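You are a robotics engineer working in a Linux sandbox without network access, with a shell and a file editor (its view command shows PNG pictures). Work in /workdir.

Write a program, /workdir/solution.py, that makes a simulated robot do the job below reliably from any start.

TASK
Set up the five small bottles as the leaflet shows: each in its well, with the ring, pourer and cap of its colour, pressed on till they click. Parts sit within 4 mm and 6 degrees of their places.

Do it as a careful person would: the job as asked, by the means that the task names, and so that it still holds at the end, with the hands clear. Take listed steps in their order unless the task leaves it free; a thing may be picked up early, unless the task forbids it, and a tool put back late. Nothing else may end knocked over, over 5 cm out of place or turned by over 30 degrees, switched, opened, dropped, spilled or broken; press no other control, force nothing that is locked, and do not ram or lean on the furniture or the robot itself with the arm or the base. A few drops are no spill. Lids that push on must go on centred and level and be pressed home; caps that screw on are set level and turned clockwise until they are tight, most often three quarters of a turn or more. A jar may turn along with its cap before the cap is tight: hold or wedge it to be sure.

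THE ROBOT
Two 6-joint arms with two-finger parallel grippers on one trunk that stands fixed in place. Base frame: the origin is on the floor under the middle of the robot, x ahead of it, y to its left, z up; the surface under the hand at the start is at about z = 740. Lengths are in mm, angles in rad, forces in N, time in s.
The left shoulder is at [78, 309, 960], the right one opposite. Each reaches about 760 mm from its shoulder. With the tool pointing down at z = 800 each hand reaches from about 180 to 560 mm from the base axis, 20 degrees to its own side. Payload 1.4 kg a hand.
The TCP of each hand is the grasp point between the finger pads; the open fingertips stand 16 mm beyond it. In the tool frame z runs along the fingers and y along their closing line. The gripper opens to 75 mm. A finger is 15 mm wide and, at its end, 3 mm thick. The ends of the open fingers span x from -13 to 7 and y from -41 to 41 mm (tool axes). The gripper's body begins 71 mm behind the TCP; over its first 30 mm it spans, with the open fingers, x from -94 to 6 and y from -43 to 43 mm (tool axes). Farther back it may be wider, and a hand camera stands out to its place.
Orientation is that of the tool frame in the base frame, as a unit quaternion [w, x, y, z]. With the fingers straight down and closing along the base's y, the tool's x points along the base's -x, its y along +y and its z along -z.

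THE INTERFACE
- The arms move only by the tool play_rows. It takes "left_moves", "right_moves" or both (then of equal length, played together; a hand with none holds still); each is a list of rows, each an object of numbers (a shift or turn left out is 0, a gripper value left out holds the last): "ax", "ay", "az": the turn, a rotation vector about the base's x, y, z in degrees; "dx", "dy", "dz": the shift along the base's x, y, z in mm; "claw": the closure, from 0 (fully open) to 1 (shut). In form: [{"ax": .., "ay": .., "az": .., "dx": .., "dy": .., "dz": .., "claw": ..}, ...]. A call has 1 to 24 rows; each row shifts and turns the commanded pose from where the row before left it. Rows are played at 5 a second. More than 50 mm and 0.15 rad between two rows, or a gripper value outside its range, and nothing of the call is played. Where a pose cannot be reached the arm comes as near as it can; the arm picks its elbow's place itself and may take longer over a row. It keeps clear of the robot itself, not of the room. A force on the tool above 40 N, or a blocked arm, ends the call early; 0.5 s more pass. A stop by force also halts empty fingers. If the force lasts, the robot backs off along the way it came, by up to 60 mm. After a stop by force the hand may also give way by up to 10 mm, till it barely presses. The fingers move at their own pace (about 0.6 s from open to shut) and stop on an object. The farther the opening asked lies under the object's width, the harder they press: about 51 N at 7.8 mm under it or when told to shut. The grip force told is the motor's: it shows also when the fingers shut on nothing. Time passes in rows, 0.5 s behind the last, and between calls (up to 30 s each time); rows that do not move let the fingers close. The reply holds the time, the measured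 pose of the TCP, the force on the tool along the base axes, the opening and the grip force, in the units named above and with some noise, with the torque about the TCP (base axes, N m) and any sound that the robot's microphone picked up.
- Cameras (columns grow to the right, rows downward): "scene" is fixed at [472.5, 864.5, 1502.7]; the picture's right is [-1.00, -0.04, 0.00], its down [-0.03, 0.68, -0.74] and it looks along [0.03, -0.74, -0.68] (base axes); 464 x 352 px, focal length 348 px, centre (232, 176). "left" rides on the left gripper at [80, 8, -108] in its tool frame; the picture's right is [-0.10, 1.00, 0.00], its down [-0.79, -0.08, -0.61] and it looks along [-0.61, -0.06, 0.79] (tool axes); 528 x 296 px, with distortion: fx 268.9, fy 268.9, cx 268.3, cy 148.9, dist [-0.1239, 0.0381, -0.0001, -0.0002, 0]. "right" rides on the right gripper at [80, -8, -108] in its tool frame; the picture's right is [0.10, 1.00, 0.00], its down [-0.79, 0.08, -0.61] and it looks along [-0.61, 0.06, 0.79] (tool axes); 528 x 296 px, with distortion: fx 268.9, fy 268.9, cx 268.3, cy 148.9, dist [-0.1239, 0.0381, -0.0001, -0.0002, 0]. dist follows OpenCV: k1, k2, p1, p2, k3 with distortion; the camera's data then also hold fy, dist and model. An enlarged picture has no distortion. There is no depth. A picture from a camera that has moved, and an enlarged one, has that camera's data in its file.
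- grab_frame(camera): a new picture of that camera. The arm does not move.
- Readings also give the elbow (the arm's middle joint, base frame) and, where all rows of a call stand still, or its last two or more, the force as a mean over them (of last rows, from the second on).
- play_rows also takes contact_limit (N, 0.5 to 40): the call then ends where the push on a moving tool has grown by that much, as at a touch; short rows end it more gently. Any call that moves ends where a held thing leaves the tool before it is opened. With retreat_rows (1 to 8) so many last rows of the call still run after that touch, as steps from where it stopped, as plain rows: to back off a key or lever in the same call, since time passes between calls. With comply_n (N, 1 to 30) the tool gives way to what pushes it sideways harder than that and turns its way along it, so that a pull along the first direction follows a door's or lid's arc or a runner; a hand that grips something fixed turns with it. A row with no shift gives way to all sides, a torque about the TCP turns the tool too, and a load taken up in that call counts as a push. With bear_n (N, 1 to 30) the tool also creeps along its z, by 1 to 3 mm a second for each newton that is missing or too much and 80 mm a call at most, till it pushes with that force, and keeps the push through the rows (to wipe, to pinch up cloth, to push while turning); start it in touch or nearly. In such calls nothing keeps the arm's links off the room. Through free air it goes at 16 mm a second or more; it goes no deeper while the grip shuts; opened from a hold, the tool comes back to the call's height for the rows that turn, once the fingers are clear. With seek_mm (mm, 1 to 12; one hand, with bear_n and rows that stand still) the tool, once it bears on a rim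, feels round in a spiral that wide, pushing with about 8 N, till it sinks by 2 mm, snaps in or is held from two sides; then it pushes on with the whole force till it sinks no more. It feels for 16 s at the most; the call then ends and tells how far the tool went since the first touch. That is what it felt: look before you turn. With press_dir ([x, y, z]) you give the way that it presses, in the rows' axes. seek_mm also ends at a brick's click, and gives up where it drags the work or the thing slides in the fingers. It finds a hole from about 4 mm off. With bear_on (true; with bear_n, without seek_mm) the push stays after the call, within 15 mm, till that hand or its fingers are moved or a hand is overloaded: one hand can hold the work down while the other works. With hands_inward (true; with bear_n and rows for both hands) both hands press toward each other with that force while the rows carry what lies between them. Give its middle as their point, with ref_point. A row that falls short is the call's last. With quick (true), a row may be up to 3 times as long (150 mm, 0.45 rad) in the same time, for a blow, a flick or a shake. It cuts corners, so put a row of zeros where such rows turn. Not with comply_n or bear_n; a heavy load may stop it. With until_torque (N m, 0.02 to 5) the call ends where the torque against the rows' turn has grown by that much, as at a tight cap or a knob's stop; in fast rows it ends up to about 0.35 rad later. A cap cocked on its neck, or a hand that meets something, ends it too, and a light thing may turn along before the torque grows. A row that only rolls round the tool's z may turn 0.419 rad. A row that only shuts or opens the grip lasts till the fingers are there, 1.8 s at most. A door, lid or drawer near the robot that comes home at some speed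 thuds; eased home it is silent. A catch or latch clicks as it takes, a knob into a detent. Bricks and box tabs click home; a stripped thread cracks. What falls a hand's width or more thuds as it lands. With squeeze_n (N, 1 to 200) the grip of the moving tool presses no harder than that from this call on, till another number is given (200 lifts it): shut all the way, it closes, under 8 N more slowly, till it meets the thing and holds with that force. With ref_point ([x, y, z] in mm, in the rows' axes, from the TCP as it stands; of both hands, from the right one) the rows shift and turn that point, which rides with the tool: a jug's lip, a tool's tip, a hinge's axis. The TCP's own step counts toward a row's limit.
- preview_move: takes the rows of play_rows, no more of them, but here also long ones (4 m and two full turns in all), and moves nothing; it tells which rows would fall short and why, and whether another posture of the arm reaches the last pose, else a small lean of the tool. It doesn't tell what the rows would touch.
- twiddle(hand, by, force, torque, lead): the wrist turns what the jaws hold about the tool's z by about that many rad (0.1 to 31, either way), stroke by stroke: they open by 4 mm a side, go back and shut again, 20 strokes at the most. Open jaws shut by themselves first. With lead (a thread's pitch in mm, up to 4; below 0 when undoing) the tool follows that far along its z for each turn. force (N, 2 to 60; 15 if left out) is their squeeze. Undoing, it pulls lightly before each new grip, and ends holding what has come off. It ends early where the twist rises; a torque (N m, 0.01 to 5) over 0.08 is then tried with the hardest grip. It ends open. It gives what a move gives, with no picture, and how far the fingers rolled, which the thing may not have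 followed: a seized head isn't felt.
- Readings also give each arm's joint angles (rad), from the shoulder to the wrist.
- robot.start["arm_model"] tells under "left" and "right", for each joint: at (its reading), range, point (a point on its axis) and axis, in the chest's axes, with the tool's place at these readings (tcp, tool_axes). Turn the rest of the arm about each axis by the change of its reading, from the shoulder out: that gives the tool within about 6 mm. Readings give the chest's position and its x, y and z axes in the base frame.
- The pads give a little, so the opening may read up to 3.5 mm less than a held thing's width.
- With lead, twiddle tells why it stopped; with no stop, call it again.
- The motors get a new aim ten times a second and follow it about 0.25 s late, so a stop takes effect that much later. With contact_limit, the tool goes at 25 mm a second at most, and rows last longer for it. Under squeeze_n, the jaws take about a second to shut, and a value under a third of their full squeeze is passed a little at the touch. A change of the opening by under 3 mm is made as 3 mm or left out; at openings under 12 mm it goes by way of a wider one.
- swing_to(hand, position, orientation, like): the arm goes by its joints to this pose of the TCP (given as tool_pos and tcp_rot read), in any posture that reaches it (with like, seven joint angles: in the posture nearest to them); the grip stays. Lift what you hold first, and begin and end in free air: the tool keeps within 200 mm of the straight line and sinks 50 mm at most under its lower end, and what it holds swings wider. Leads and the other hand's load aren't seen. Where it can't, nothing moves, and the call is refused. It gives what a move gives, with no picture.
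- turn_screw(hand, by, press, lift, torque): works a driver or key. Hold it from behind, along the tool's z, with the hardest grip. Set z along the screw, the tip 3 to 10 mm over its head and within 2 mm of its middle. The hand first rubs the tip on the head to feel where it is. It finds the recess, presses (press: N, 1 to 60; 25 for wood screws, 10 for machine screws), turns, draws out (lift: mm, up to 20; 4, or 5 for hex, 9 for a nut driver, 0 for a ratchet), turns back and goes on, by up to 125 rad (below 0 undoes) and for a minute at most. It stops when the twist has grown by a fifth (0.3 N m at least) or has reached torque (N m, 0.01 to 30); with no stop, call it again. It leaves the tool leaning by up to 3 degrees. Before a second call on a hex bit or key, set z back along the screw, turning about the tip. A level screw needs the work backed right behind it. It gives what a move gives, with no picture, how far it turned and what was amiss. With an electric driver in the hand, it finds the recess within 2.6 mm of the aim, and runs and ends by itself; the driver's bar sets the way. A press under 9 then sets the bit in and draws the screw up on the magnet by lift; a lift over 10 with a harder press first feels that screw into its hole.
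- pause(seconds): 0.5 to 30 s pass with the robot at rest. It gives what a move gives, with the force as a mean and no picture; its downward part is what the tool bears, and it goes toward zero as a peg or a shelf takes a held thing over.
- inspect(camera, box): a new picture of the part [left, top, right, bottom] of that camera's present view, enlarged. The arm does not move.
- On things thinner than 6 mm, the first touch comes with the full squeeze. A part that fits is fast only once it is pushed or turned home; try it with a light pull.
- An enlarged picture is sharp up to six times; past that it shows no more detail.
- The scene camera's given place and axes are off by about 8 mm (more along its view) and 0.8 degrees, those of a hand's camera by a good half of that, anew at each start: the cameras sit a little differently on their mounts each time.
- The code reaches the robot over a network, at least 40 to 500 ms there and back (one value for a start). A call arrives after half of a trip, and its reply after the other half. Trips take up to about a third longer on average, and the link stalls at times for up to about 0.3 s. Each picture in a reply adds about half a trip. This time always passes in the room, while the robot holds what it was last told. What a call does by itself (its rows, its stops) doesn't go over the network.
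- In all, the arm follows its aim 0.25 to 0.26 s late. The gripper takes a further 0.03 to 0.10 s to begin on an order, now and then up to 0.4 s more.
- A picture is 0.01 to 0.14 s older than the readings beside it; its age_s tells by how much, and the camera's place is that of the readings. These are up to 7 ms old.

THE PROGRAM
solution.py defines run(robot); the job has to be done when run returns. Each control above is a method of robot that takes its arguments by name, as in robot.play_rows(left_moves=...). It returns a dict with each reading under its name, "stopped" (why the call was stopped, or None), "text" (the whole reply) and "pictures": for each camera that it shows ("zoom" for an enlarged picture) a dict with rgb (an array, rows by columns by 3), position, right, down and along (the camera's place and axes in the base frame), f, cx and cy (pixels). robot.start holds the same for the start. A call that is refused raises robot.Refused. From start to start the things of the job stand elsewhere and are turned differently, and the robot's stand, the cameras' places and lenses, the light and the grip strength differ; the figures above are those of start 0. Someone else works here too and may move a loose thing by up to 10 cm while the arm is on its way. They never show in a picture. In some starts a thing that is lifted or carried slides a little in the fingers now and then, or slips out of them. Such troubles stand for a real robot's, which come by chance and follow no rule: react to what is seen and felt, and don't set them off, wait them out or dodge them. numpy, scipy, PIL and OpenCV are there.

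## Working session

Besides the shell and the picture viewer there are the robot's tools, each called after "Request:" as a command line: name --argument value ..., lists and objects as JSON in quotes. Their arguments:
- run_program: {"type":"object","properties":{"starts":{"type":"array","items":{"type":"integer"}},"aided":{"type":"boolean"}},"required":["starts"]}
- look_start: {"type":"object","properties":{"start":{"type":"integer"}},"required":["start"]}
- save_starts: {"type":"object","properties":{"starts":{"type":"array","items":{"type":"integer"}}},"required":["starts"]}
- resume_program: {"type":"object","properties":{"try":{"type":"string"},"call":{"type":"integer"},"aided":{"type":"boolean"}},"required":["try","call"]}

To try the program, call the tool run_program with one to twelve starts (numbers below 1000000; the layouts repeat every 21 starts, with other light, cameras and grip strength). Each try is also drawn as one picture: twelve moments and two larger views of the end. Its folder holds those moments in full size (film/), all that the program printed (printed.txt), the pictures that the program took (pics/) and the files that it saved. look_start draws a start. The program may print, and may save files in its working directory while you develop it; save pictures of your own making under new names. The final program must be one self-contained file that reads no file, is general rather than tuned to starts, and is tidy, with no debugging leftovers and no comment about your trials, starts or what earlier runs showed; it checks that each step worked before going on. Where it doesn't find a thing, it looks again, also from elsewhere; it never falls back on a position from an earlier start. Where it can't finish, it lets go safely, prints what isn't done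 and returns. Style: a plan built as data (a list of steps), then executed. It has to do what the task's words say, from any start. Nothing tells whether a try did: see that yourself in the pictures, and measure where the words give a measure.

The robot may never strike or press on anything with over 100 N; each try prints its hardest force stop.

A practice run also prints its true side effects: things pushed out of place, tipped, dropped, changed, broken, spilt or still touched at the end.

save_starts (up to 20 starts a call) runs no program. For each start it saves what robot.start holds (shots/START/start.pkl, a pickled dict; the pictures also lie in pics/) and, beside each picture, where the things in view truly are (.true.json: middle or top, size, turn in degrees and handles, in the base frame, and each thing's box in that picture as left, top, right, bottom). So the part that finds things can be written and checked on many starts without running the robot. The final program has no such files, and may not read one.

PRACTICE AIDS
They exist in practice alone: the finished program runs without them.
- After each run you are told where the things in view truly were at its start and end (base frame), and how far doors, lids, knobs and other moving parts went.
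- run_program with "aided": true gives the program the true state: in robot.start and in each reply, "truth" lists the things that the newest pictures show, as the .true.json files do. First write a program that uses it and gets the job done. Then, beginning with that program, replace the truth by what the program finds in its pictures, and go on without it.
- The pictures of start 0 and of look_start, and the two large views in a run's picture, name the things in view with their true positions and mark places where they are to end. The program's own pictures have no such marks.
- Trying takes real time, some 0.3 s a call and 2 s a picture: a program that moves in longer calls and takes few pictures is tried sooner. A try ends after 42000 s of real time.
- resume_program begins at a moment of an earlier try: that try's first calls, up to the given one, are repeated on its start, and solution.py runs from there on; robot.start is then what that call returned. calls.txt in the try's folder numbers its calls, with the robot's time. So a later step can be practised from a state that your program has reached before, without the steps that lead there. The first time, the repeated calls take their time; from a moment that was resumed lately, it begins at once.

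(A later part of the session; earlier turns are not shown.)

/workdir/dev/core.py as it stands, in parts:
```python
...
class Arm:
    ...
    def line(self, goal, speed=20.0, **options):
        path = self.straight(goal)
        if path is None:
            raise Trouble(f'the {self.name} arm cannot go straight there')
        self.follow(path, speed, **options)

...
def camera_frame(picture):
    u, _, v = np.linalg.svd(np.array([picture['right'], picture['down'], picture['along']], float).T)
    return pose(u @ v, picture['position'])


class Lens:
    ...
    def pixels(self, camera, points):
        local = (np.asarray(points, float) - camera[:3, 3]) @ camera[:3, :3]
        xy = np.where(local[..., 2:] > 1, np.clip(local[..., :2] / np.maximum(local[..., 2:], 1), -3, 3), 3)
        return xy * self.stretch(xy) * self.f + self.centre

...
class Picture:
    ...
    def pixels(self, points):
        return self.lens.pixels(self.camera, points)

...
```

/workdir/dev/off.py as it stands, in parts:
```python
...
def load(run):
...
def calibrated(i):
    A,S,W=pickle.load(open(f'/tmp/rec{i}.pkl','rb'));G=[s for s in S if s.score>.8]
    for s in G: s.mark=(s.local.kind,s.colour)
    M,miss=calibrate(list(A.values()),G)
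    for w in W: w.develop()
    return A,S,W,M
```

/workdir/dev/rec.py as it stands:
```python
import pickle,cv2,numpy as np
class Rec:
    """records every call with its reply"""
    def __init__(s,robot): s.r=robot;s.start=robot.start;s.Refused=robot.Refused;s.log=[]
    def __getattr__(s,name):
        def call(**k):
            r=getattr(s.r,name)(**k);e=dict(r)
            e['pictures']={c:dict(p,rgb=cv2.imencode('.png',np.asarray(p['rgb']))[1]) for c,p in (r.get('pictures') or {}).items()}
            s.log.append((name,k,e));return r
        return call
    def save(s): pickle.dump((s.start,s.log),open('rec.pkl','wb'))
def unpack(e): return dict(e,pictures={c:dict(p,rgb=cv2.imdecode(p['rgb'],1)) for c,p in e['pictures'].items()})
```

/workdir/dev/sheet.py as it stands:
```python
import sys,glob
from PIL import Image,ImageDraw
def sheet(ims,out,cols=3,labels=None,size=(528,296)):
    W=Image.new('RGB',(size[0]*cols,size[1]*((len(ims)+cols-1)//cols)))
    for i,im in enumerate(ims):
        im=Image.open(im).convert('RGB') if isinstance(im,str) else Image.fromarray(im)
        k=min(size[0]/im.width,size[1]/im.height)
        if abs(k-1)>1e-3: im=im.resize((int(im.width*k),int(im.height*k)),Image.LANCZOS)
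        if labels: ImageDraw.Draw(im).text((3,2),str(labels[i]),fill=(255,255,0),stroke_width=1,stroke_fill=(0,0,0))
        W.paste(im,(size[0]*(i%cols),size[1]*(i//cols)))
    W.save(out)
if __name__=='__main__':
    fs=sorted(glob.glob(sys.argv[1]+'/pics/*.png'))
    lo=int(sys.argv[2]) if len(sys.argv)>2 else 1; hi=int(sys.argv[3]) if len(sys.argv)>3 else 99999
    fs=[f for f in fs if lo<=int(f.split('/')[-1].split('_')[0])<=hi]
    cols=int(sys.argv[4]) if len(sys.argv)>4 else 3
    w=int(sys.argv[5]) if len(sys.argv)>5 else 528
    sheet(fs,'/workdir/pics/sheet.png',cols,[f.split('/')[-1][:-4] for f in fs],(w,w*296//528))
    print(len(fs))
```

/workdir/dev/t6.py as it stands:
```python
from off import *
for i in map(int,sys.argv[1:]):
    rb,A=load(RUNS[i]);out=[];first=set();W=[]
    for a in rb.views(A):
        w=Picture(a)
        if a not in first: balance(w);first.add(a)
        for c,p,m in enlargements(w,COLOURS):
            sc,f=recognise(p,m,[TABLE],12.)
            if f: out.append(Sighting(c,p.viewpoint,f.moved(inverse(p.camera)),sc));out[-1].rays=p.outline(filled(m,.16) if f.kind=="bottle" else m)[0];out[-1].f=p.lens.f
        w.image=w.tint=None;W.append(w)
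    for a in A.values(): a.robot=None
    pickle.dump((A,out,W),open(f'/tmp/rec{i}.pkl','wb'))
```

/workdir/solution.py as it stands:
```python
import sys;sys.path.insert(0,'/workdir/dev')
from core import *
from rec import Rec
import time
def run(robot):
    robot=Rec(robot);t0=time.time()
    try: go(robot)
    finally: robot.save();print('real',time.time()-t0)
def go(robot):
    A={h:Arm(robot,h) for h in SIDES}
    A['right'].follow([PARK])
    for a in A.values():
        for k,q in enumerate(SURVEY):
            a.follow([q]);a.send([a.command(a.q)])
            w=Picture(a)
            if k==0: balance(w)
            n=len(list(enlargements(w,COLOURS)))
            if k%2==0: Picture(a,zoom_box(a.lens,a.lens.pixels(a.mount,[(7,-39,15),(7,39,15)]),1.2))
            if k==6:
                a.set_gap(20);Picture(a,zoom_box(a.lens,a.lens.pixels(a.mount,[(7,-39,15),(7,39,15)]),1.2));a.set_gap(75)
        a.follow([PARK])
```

View /workdir/pics/sheet.png

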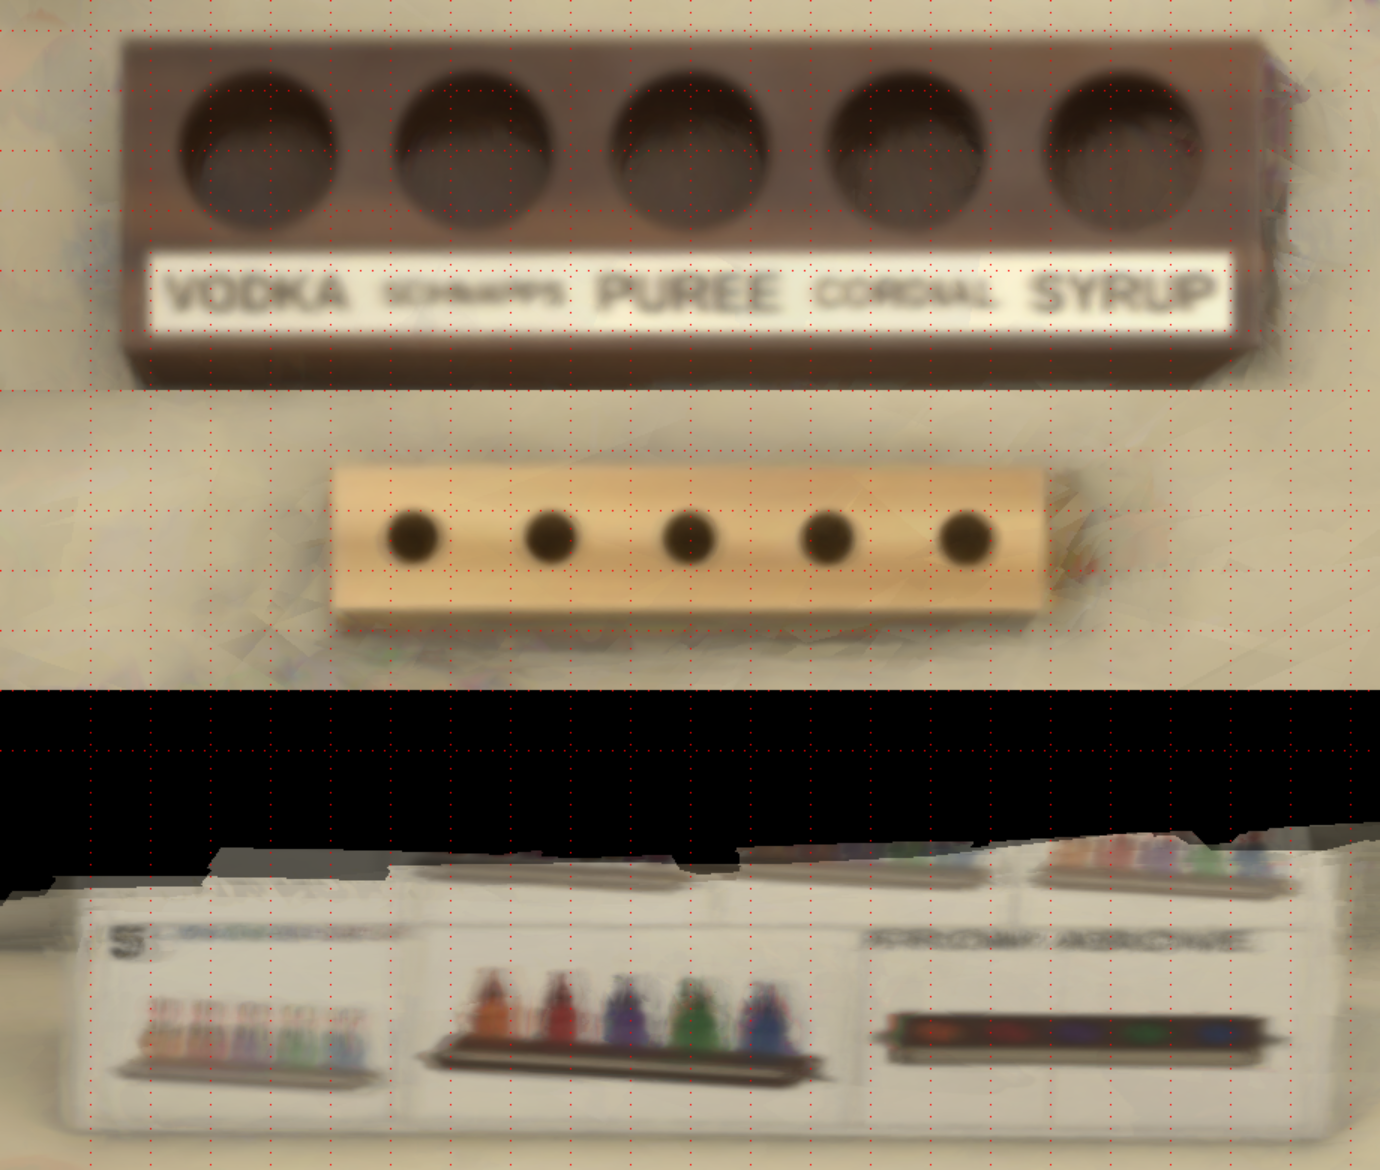

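```bash
cd /workdir
for r in 017 019 021 022 023 024 025 026 028; do echo "== $r"; sed -n '/^def go/,$p' runs/${r}_start0/solution.py | cut -c1-260 | head -32; done 2>/dev/null | head -170
```

```text
== 017
def go(L,R):
    W=np.array([563.3,12.5,745.5]);a=L.az(W)
    L.set_gap(60);L.line(up(back(L.tool,40),60));L.snap('m',W+[0,0,150],78,cam='scene',names=['cordial','green neck'])
    L.to(pose(tool_axes(-15*DEG,25*DEG),[540,130,1000]))
    r=L.robot.inspect(camera='left',box=[100,30,428,215])
    L.to(pose(tool_axes(-55*DEG,10*DEG),[280,30,900]))
    L.snap('gp',[359,-49,755],130,names=['green pourer']);L.snap('gc',[340,120,750],130,names=['green dust'])
    L.to(pose(tool_axes(-35*DEG,0*DEG),[280,150,880]))
    L.snap('gc',[340,120,750],130,names=['green dust'])
    R.snap('gp',[359,-49,755],130,names=['green pourer']);R.snap('gc',[340,120,750],100,names=['green dust'])
== 019
def go(L,R):
    W=np.array([562,13,745.5]);a=L.az(W)
    L.set_gap(60);L.line(up(back(L.tool,40),60))
    f=Fit('pourer',np.array([353,-57,755.8]),level(38*DEG)*np.cos(18*DEG)-UP*np.sin(18*DEG))
    t0=-28*DEG
    G=lying_grasp(f,14,t0,6)
    L.to(up(G,150));L.set_gap(42);L.line(up(G,45));L.say('hover')
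    f,pic=zoomfit(L,'green',f,(8,8,.5),.2,.02)
    G=lying_grasp(f,14,t0,7);print(G)
    L.line(up(G,12));L.settle(up(G,12));L.line(G,speed=6);L.settle(G);L.say('at');L.snap('at')
    L.set_gap(0);L.say('closed')
    g,_=zoomfit(L,'green',f,3,.2,.2,4,tag='closed')
    inh=moved(inverse(L.tool),g or f)
    L.line(up(L.tool,60));L.to(up(L.tool,130));L.say('lifted')
    g,_=zoomfit(L,'green',moved(L.tool,inh),3,.2,.2,4,tag='held');inh=moved(inverse(L.tool),g);print('in hand',inh.origin,inh.axis)
    # place orientation
    tilt=np.arctan2(-inh.axis[0],-inh.axis[2]);Rm=tool_axes(a,tilt);Rm=turn_onto(Rm@inh.axis,UP)@Rm
    P=pose(Rm,np.r_[W[:2],899.5+20+8]-Rm@inh.origin);print('tilt',tilt/DEG)
    L.to(up(back(P,50),40));L.line(P);L.settle(P);L.say('above')
    L.snap('w');L.snap('s',W+[0,0,170],78,cam='scene',names=['cordial','green neck','green pourer'])
    ring=Fit('ring',np.r_[W[:2],871.5],UP);pr=moved(L.tool,inh)
    zoomfit(L,'green',ring,3,.03,.03,5,beside=[pr],extra=rim_points(pr))
    zoomfit(L,'green',pr,3,.1,.1,5,beside=[ring])
== 021
def go(L,R):
    W=np.array([562,13,745.5]);a=L.az(W)
    L.set_gap(60);L.line(up(back(L.tool,40),60))
    f=Fit('pourer',np.array([349.8,-56,755.8]),level(39*DEG)*np.cos(18*DEG)-UP*np.sin(18*DEG))
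    G=pose(tool_axes(219*DEG,0),f.origin-11*f.axis+3*UP)
    L.to(up(G,100));L.set_gap(32);L.line(up(G,45));L.say('hover')
    L.line(up(G,20));L.settle(up(G,20));L.line(G,speed=6);L.say('at')
    L.set_gap(0);L.say('closed');inh=moved(inverse(L.tool),f);G=L.tool
    L.line(up(G,70));L.snap('held',L.tool[:3,3],160)
    P=pose(rot_z(32*DEG)@G[:3,:3],[350,240,G[2,3]+1])
    L.to(up(P,70));L.line(up(P,10));L.line(P,speed=4);L.say('put');f=moved(L.tool,inh);L.set_gap(34);L.line(up(P,60))
    t0=-28*DEG
    G=lying_grasp(f,14,t0,6)
    L.to(up(G,70));L.set_gap(42);L.line(up(G,45));L.say('hover')
    f,pic=zoomfit(L,'green',f,(8,8,.5),.4,.02,12)
    G=lying_grasp(f,14,t0,7);print(G)
    L.line(up(G,12));L.settle(up(G,12));L.line(G,speed=6);L.say('at');L.settle(G,tries=2);L.say('at');L.snap('at',L.tool[:3,3],160)
    L.set_gap(0);L.say('closed')
    g,_=zoomfit(L,'green',f,3,.2,.2,4,tag='closed')
    inh=moved(inverse(L.tool),g or f)
    L.line(up(L.tool,60));L.to(pose(tool_axes(-10*DEG,50*DEG),[420,100,960]));L.say('lifted')
    g,_=zoomfit(L,'green',moved(L.tool,inh),3,.2,.2,4,tag='held');inh=moved(inverse(L.tool),g);print('in hand',inh.origin,inh.axis)
    # place orientation
    tilt=np.arctan2(-inh.axis[0],-inh.axis[2]);Rm=tool_axes(a,tilt);Rm=turn_onto(Rm@inh.axis,UP)@Rm
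    P=pose(Rm,np.r_[W[:2],899.5+20+8]-Rm@inh.origin);print('tilt',tilt/DEG)
    L.to(up(back(P,50),40));L.line(P);L.settle(P);L.say('above')
    L.snap('w');L.snap('s',W+[0,0,170],78,cam='scene',names=['cordial','green neck','green pourer'])
    ring=Fit('ring',np.r_[W[:2],871.5],UP);pr=moved(L.tool,inh)
    zoomfit(L,'green',ring,3,.03,.03,5,beside=[pr],extra=rim_points(pr))
    zoomfit(L,'green',pr,3,.1,.1,5,beside=[ring])
== 022
def go(L,R):
    W=np.array([562,13,745.5]);a=L.az(W)
    L.set_gap(60);L.line(up(back(L.tool,40),60));L.say('a');print(L.q/DEG)
    f=Fit('pourer',np.array([349.8,-56,755.8]),level(39*DEG)*np.cos(18*DEG)-UP*np.sin(18*DEG))
    G=pose(tool_axes(219*DEG,0),f.origin-11*f.axis+3*UP)
    L.to(up(G,100));L.say('b');print(L.q/DEG);print(L.reply['text'])
== 023
def go(L,R):
    W=np.array([562,13,745.5]);a=L.az(W)
    L.set_gap(60);L.line(up(back(L.tool,40),60))
    R.to(pose(tool_axes(-70*DEG,15*DEG),[170,-560,1030]));R.say('r');R.restart();R.reply=L.robot.pause(seconds=.5);R.read(R.reply);R.say('restart')
    f=Fit('pourer',np.array([349.8,-56,755.8]),level(39*DEG)*np.cos(18*DEG)-UP*np.sin(18*DEG))
    G=pose(tool_axes(219*DEG,0),f.origin-11*f.axis+3*UP)
    L.to(up(G,100));L.set_gap(32);L.line(up(G,45));L.say('hover')
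    L.line(up(G,20));L.settle(up(G,20));L.line(G,speed=6);L.say('at')
    L.set_gap(0);L.say('closed');inh=moved(inverse(L.tool),f);G=L.tool
    L.line(up(G,70));L.snap('held',L.tool[:3,3],160)
    P=pose(rot_z(122*DEG)@G[:3,:3],[340,260,G[2,3]+1]);P=pose(rot_z(-88*DEG)@P[:3,:3],P[:3,3]);P=pose(rot_z(20*DEG)@P[:3,:3],P[:3,3])
    L.to(up(P,70));L.line(up(P,10));L.line(P,speed=4);L.say('put');f=moved(L.tool,inh);L.set_gap(34);L.line(up(P,60))
    t0=-28*DEG
    G=lying_grasp(f,14,t0,6)
    L.to(up(G,70));L.set_gap(42);L.line(up(G,45));L.say('hover')
    f,pic=zoomfit(L,'green',f,(8,8,.5),.4,.02,12)
    G=lying_grasp(f,14,t0,7);print(G)
    L.line(up(G,12));L.settle(up(G,12));L.line(G,speed=6);L.say('at');L.settle(G,tries=2);L.say('at');L.snap('at',L.tool[:3,3],160)
    L.set_gap(0);L.say('closed')
    g,_=zoomfit(L,'green',f,3,.2,.2,4,tag='closed')
    inh=moved(inverse(L.tool),g or f)
    L.line(up(L.tool,90));L.to(pose(tool_axes(-10*DEG,50*DEG),[420,200,980]));L.say('lifted')
    g,_=zoomfit(L,'green',moved(L.tool,inh),3,.2,.2,4,tag='held');inh=moved(inverse(L.tool),g);print('in hand',inh.origin,inh.axis)
    # place orientation
    tilt=np.arctan2(-inh.axis[0],-inh.axis[2]);Rm=tool_axes(a,tilt);Rm=turn_onto(Rm@inh.axis,UP)@Rm
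    P=pose(Rm,np.r_[W[:2],899.5+20+8]-Rm@inh.origin);print('tilt',tilt/DEG)
    L.to(up(back(P,50),40));L.line(P);L.settle(P);L.say('above')
    L.snap('w');L.snap('s',W+[0,0,170],78,cam='scene',names=['cordial','green neck','green pourer'])
    ring=Fit('ring',np.r_[W[:2],871.5],UP);pr=moved(L.tool,inh)
    zoomfit(L,'green',ring,3,.03,.03,5,beside=[pr],extra=rim_points(pr))
    zoomfit(L,'green',pr,3,.1,.1,5,beside=[ring])
== 024
def go(L,R):
    W=np.array([562,13,745.5]);a=L.az(W)
    L.set_gap(60);L.line(up(back(L.tool,40),60))
    R.to(pose(tool_axes(-70*DEG,15*DEG),[170,-560,1030]));R.say('r');R.restart();R.reply=L.robot.pause(seconds=.5);R.read(R.reply);R.say('restart')
    f=Fit('pourer',np.array([349.8,-56,755.8]),level(39*DEG)*np.cos(18*DEG)-UP*np.sin(18*DEG))
    G=pose(tool_axes(219*DEG,0),f.origin-11*f.axis+3*UP)
    L.to(up(G,100));L.set_gap(32);L.line(up(G,45));L.say('hover')
    L.line(up(G,20));L.settle(up(G,20));L.line(G,speed=6);L.say('at')
    L.set_gap(0);L.say('closed');inh=moved(inverse(L.tool),f);G=L.tool
    L.line(up(G,70));L.snap('held',L.tool[:3,3],160)
    P=pose(rot_z(122*DEG)@G[:3,:3],[490,340,G[2,3]+1]);P=pose(rot_z(-88*DEG)@P[:3,:3],P[:3,3]);P=pose(rot_z(30*DEG)@P[:3,:3],P[:3,3])
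    L.to(pose(P[:3,:3],[350,150,900]));L.to(pose(P[:3,:3],[350,340,900]));L.to(up(P,90));L.line(up(P,10));L.line(P,speed=4);L.say('put');f=moved(L.tool,inh);L.set_gap(34);L.line(up(P,60))
    t0=-28*DEG
    G=lying_grasp(f,14,t0,6)
    L.to(up(G,70));L.set_gap(42);L.line(up(G,45));L.say('hover')
    f,pic=zoomfit(L,'green',f,(8,8,.5),.4,.02,12)
    G=lying_grasp(f,14,t0,7);print(G)
    L.line(up(G,12));L.settle(up(G,12));L.line(G,speed=6);L.say('at');L.settle(G,tries=2);L.say('at');L.snap('at',L.tool[:3,3],160)
    L.set_gap(0);L.say('closed')
    g,_=zoomfit(L,'green',f,3,.2,.2,4,tag='closed')
    inh=moved(inverse(L.tool),g or f)
    L.line(up(L.tool,90));L.to(pose(tool_axes(10*DEG,50*DEG),[480,350,1000]));L.to(pose(tool_axes(-20*DEG,60*DEG),[500,100,1030]));L.say('lifted')
    g,_=zoomfit(L,'green',moved(L.tool,inh),3,.2,.2,4,tag='held');inh=moved(inverse(L.tool),g);print('in hand',inh.origin,inh.axis)
    # place orientation
    tilt=np.arctan2(-inh.axis[0],-inh.axis[2]);Rm=tool_axes(a,tilt);Rm=turn_onto(Rm@inh.axis,UP)@Rm
    P=pose(Rm,np.r_[W[:2],899.5+20+8]-Rm@inh.origin);print('tilt',tilt/DEG)
    L.to(up(back(P,50),40));L.line(P);L.settle(P);L.say('above')
    L.snap('w');L.snap('s',W+[0,0,170],78,cam='scene',names=['cordial','green neck','green pourer'])
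    ring=Fit('ring',np.r_[W[:2],871.5],UP);pr=moved(L.tool,inh)
    zoomfit(L,'green',ring,3,.03,.03,5,beside=[pr],extra=rim_points(pr))
    zoomfit(L,'green',pr,3,.1,.1,5,beside=[ring])
== 025
def go(L,R):
    W=np.array([562,13,745.5]);a=L.az(W)
    f=Fit('pourer',np.array([486,350,755.8]),level(103*DEG)*np.cos(18*DEG)-UP*np.sin(18*DEG));t0=-28*DEG
    L.set_gap(75);f=look(L,'green',f,3);L.robot.pause(seconds=2);f=look(L,'green',f)
    G=lying_grasp(f,14,t0,7);L.line(up(G,40));f=look(L,'green',f);L.set_gap(42)
    G=lying_grasp(f,14,t0,7);print(G)
    L.line(up(G,12));L.settle(up(G,12));L.line(G,speed=6);L.say('at');L.settle(G,tries=2);L.say('at');L.snap('at',L.tool[:3,3],160)
    L.set_gap(0);L.say('closed')
    g,_=zoomfit(L,'green',f,3,.2,.2,4,tag='closed')
    inh=moved(inverse(L.tool),g or f)
    L.line(up(L.tool,50));L.to(pose(tool_axes(10*DEG,50*DEG),[480,350,1000]));L.to(pose(tool_axes(-20*DEG,60*DEG),[500,100,1030]));L.say('lifted')
    g,_=zoomfit(L,'green',moved(L.tool,inh),3,.2,.2,4,tag='held');inh=moved(inverse(L.tool),g);print('in hand',inh.origin,inh.axis)
    # place orientation
    tilt=np.arctan2(-inh.axis[0],-inh.axis[2]);Rm=tool_axes(a,tilt);Rm=turn_onto(Rm@inh.axis,UP)@Rm
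    P=pose(Rm,np.r_[W[:2],899.5+20+8]-Rm@inh.origin);print('tilt',tilt/DEG)
    L.to(up(back(P,50),40));L.line(P);L.settle(P);L.say('above')
    L.snap('w');L.snap('s',W+[0,0,170],78,cam='scene',names=['cordial','green neck','green pourer'])
    ring=Fit('ring',np.r_[W[:2],871.5],UP);pr=moved(L.tool,inh)
    zoomfit(L,'green',ring,3,.03,.03,5,beside=[pr],extra=rim_points(pr))
    zoomfit(L,'green',pr,3,.1,.1,5,beside=[ring])
== 026
def go(L,R):
    W=np.array([562,13,745.5]);a=L.az(W)
    inh=Fit('pourer',np.array([12.47,.97,8.55]),unit([-0.9873, -0.0003, -0.1591]))
    tilt=np.arctan2(-inh.axis[0],-inh.axis[2]);Rm=tool_axes(a,tilt);Rm=turn_onto(Rm@inh.axis,UP)@Rm
    P=pose(Rm,np.r_[W[:2],899.5+20+6]-Rm@inh.origin);print('tilt',tilt/DEG)
    L.to(up(P,25));L.line(P);L.settle(P);L.say('above')
    for i in range(6):
        ring=Fit('ring',np.r_[W[:2],872.5],UP);pr=moved(L.tool,inh)
        r,pic=zoomfit(L,'green',ring,3,.02,.02,4,beside=[pr],extra=rim_points(pr)[:36])
        g=refind(pic,'green',pr,1,.02,.02,2,[r]);print('   held',g.origin-pr.origin,g.misfit)
        e=r.origin+UP*(28+6)-(pr.origin-20*pr.axis);print('   e',e)
```

```bash
cd /workdir && for r in 013 014 015 016; do echo "== $r"; sed -n '/^def go/,$p' runs/${r}_start0/solution.py | cut -c1-230 | head -30; done; echo; sed -n '/^def go/,$p' runs/028_start0/solution.py | cut -c1-200 | tail -14; cut -c1-170 runs/028_start0/printed.txt | grep -v '>>' | tail -22
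```

```text
== 013
== 014
== 015
== 016
def go(L):
    B=np.array([584,357,740.]);W=np.array([563.3,12.5,745.5]);tilt=50*DEG
    G=pose(tool_axes(L.az(B),tilt),B+[0,0,148])
    L.to(up(back(G,40),40));L.line(G);L.say('near');L.settle(G);L.say('at bottle')
    L.set_gap(0);L.say('closed');G=L.tool;inh=inverse(G)@pose(np.eye(3),B)
    L.weight=3.5;L.weight_at=apply(inh,[0,0,65])
    L.line(up(G,170));L.say('lifted');L.snap('c',B+[0,0,250],120,cam='scene',names=['cordial']);print(apply(L.tool@inh,[0,0,77]))
    a=L.az(W);lean=rot(np.cross(UP,level(a))*6*DEG);turn=rot_z(a-L.az(B))
    P=pose(turn,W)@inverse(inh);P1=pose(lean@turn,W+[0,0,30]-2*level(a))@inverse(inh)
    L.to(up(P,165));L.line(P1);L.say('near');L.settle(P1);L.say('above');L.snap('d',W+[0,0,80],120,cam='scene',names=['cordial']);print(apply(L.tool@inh,[0,0,77]))
    L.line(up(P1,-16),speed=6,learn=False);L.say('down');L.snap('d',W+[0,0,80],120,cam='scene',names=['cordial'])
    L.line(up(P,6),speed=8,learn=False);L.say('upright')
    L.weight=0;L.line(up(P,-3),speed=8,learn=False);L.say('seat');print(P[:3,3])
    L.snap('e',W+[0,0,80],120,cam='scene',names=['cordial'])
    L.set_gap(50);L.say('open');L.line(up(back(P,40),40));Bc,=L.snap('f',W+[0,0,80],120,cam='scene',names=['cordial'])
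    tilt=40*DEG
    B=np.array([443,374,740.]);G=pose(tool_axes(L.az(B),tilt),B+[0,0,18.5]-2*level(L.az(B)))
    L.to(up(back(P,80),100));L.to(up(G,220));L.line(up(G,30));L.settle(up(G,30),2);L.line(G,speed=10);L.say('near');L.settle(G);L.say('at ring')
    L.set_gap(0);L.say('closed');L.line(up(G,220))
    P=pose(tool_axes(L.az(W),tilt),np.r_[Bc[:2],899.5+6+18.5]-2*level(L.az(W)))
    L.to(up(P,40));L.line(P);L.say('near');L.settle(P);L.say('above')
    for i in range(8):
        r,b=L.snap('i',L.tool[:3,3],400,names=['green neck','cordial']);e=(b if b is not None else Bc)+[0,0,77+8+6]-r
        if norm(e[:2])<.5 and abs(e[2])<4: break
        L.trim(e,1.)
    for i in range(3): L.drop(5);L.say('drop')
    L.snap('k',L.tool[:3,3],400,names=['green neck','cordial'])
    L.line(up(L.tool,-20),speed=5,learn=False);L.say('down');L.snap('k',L.tool[:3,3],400,names=['green neck','cordial'])
    for F in [3,6,9,12,15,18,22,26,30]:
        L.push(L.q,-F*UP,(0,0,12));L.say('push%d'%F)

        po=Fit('pourer',np.r_[W[:2],899.5],UP);pr=moved(L.tool,inh)
        r,pic=zoomfit(L,'green',po,3,.02,.02,4,beside=[pr],extra=rim_points(pr)[:36])
        g=refind(pic,'green',pr,1,.02,.02,2,[r]);print('   held',pr.origin,g.origin-pr.origin,g.misfit)
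        e=r.origin+UP*(41+6)-pr.origin;print('   e',e)
        L.snap('s',W+[0,0,200],78,cam='scene',names=N)
        if norm(e[:2])<.6: break
        L.trim(e*[1,1,.3],1.)
    for i in range(4): L.drop(4);L.say('drop');L.snap('k',L.tool[:3,3]-15*UP,300,names=N[2:])
    L.line(up(L.tool,-20),speed=4,learn=False);L.say('down');L.snap('k',L.tool[:3,3]-15*UP,300,names=N[2:])
    for F in [2,4,6,8,10,12]:
        L.push(L.q,-F*UP,inh.origin);L.say('push%d'%F)
        if 'heard' in L.reply['text']: break
    L.snap('k',L.tool[:3,3]-15*UP,300,names=N)
    L.push(L.q,0*UP);L.say('relax');L.set_gap(45);L.line(up(back(L.tool,40),10));L.snap('m',W+[0,0,180],78,cam='scene',names=N);L.snap('k',W+[0,0,180],300)
   truth k green dust cap [562.0, 12.0, 959.0] tilt 3 [943.0, 975.0]
drop t 232.4 p [556.72  16.77 961.02] tilt 69.1 dq [-0.03  0.8  -0.15 -0.02 -0.02  0.03] F [-1.1  0.9  0.2] gap 17.1 
   truth k green dust cap [562.0, 12.0, 954.0] tilt 3 [938.0, 970.0]
drop t 234.1 p [556.46  16.29 954.61] tilt 68.4 dq [-0.04  0.6  -0.07 -0.15  0.02  0.01] F [-0.5  0.3 -0.2] gap 17.1 
   truth k green dust cap [562.0, 12.0, 947.0] tilt 4 [931.0, 963.0]
drop t 235.8 p [556.83  16.1  950.11] tilt 68.1 dq [ 0.01  0.74 -0.15  0.2  -0.02  0.01] F [-0.5  0.8  0.1] gap 17.1 
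   truth k green dust cap [562.0, 12.0, 943.0] tilt 4 [926.0, 959.0]
down t 238.0 p [560.58  12.93 940.34] tilt 69.6 dq [-0.09  1.12  1.3  -0.17 -0.02  0.02] F [-0.4 -0.1  1.6] gap 17.1 
   truth k green dust cap [567.0, 10.0, 934.0] tilt 3 [918.0, 950.0]
push2 t 239.1 p [560.17  12.41 940.43] tilt 69.7 dq [-0.06  0.74  0.38  2.53  0.01  0.01] F [1.3 1.  1.8] gap 17.1 
push4 t 240.1 p [560.08  12.95 939.28] tilt 69.4 dq [0.04 1.46 1.17 4.52 0.04 0.03] F [-1.5  1.6  4.2] gap 17.1 
push6 t 241.0 p [559.95  13.65 938.28] tilt 69.2 dq [0.07 2.31 1.66 7.1  0.13 0.04] F [-0.7  0.5  6.5] gap 17.1 
push8 t 242.0 p [559.5   13.73 937.76] tilt 69.1 dq [-0.02  3.17  2.26  9.53  0.1   0.13] F [0.  0.  8.7] gap 17.1 
push10 t 243.0 p [558.79  13.74 936.27] tilt 68.8 dq [-0.01  3.9   2.93 11.72  0.18  0.04] F [-0.3 -0.1  9.3] gap 17.1 
push12 t 243.9 p [558.63  14.26 934.86] tilt 68.4 dq [ 0.01  4.67  3.65 13.95  0.06  0.08] F [-1.5  0.5 11.5] gap 17.1 
   truth k small cordial bottle [564.0, 12.0, 823.0] tilt 1 [746.0, 901.0]
   truth k green pourer [565.0, 11.0, 911.0] tilt 1 [880.0, 942.0]
   truth k green dust cap [566.0, 10.0, 933.0] tilt 3 [917.0, 949.0]
relax t 245.4 p [561.    13.59 940.83] tilt 69.7 dq [ 0.13  0.12 -0.16  1.05  0.14 -0.26] F [-1.9  1.9  0.2] gap 17.1 
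   truth m small cordial bottle [562.0, 13.0, 823.0] tilt 0 [746.0, 900.0]
   truth m green pourer [562.0, 13.0, 911.0] tilt 0 [880.0, 941.0]
   truth m green dust cap [562.0, 13.0, 933.0] tilt 0 [918.0, 949.0]
```

```bash
cd /workdir && ls runs/016_start0/pics | grep png | tr '\n' ' '; python3 - <<'E'
import sys,glob;sys.path.insert(0,'dev')
from sheet import sheet
a=sorted(glob.glob('runs/016_start0/pics/*zoom.png'));b=sorted(glob.glob('runs/026_start0/pics/*zoom.png'));c=sorted(glob.glob('runs/028_start0/pics/*zoom.png'))
fs=[a[5],a[-3],a[-2],b[0],c[-12],c[-5]]
sheet(fs,'pics/sheet.png',3,[f[5:] for f in fs])
E
```

```text
000_left.png 000_right.png 000_scene.png 010_zoom.png 020_zoom.png 023_zoom.png 027_zoom.png 030_zoom.png 044_zoom.png 047_zoom.png 049_zoom.png 051_zoom.png 053_zoom.png 055_zoom.png 060_zoom.png 063_zoom.png 
```

View /workdir/pics/sheet.png

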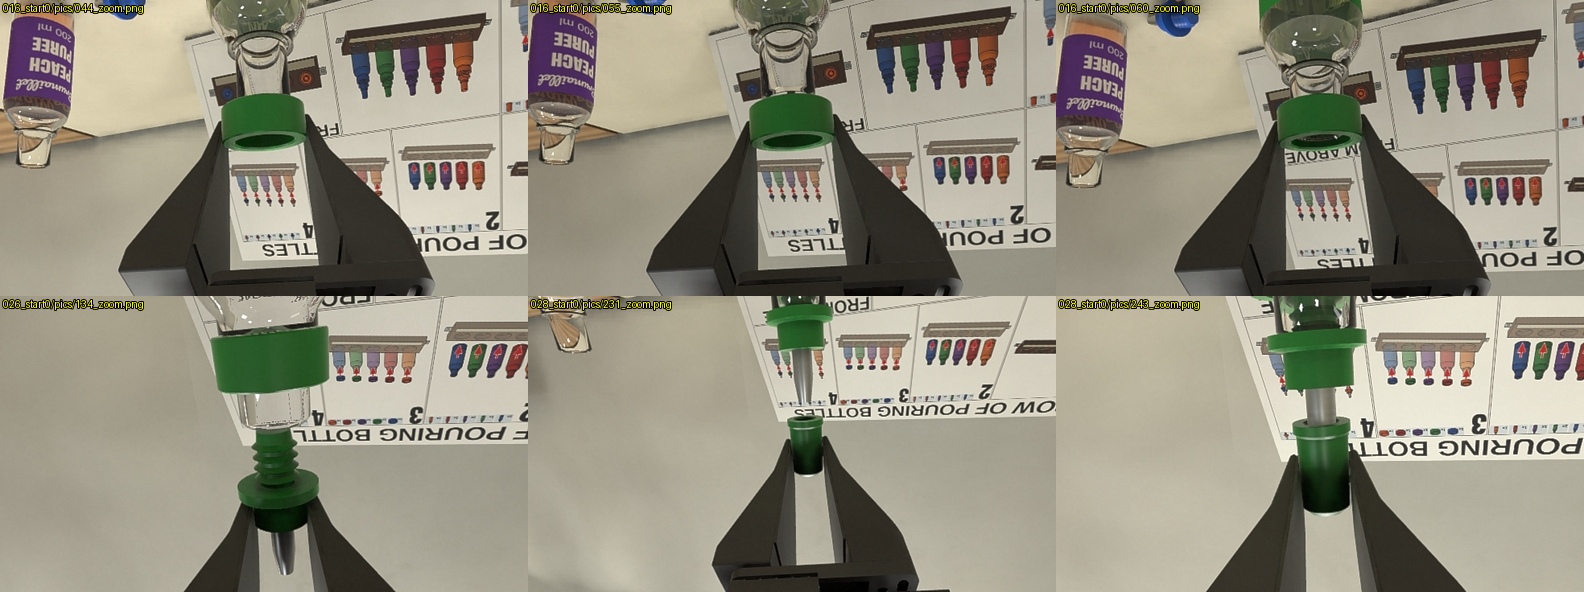

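```bash
cd /workdir && cat > dev/t4.py <<'E'
from off import *
ims=[]
for i in (7,4,5,12):
    p=pickle.load(open(f'shots/{i}/start.pkl','rb'))['pictures']['scene'];k=1.7
    im=cv2.resize(np.asarray(p['rgb']),None,fx=k,fy=k,interpolation=cv2.INTER_CUBIC);im=(255*(im/255)**.7).astype(np.uint8);C=camera_frame(p);L=Lens(p)
    def box(lo,hi,c):
        P=np.array(list(itertools.product(*zip(lo,hi))));U=((L.pixels(C,P)+.5)*k).astype(int)
        for a in range(8):
            for b in (1,2,4):
                if a^b>a: cv2.line(im,tuple(U[a].tolist()),tuple(U[a^b].tolist()),c,1)
    box((-70,-400,865),(130,400,895),(255,255,0));box((25,265,895),(95,335,990),(0,255,0));box((0,240,0),(120,360,865),(0,255,255))
    ims.append(im)
sheet(ims,'pics/sheet.png',2,size=im.shape[1::-1])
E
python3 dev/t4.py
```

```text
(no output)
```

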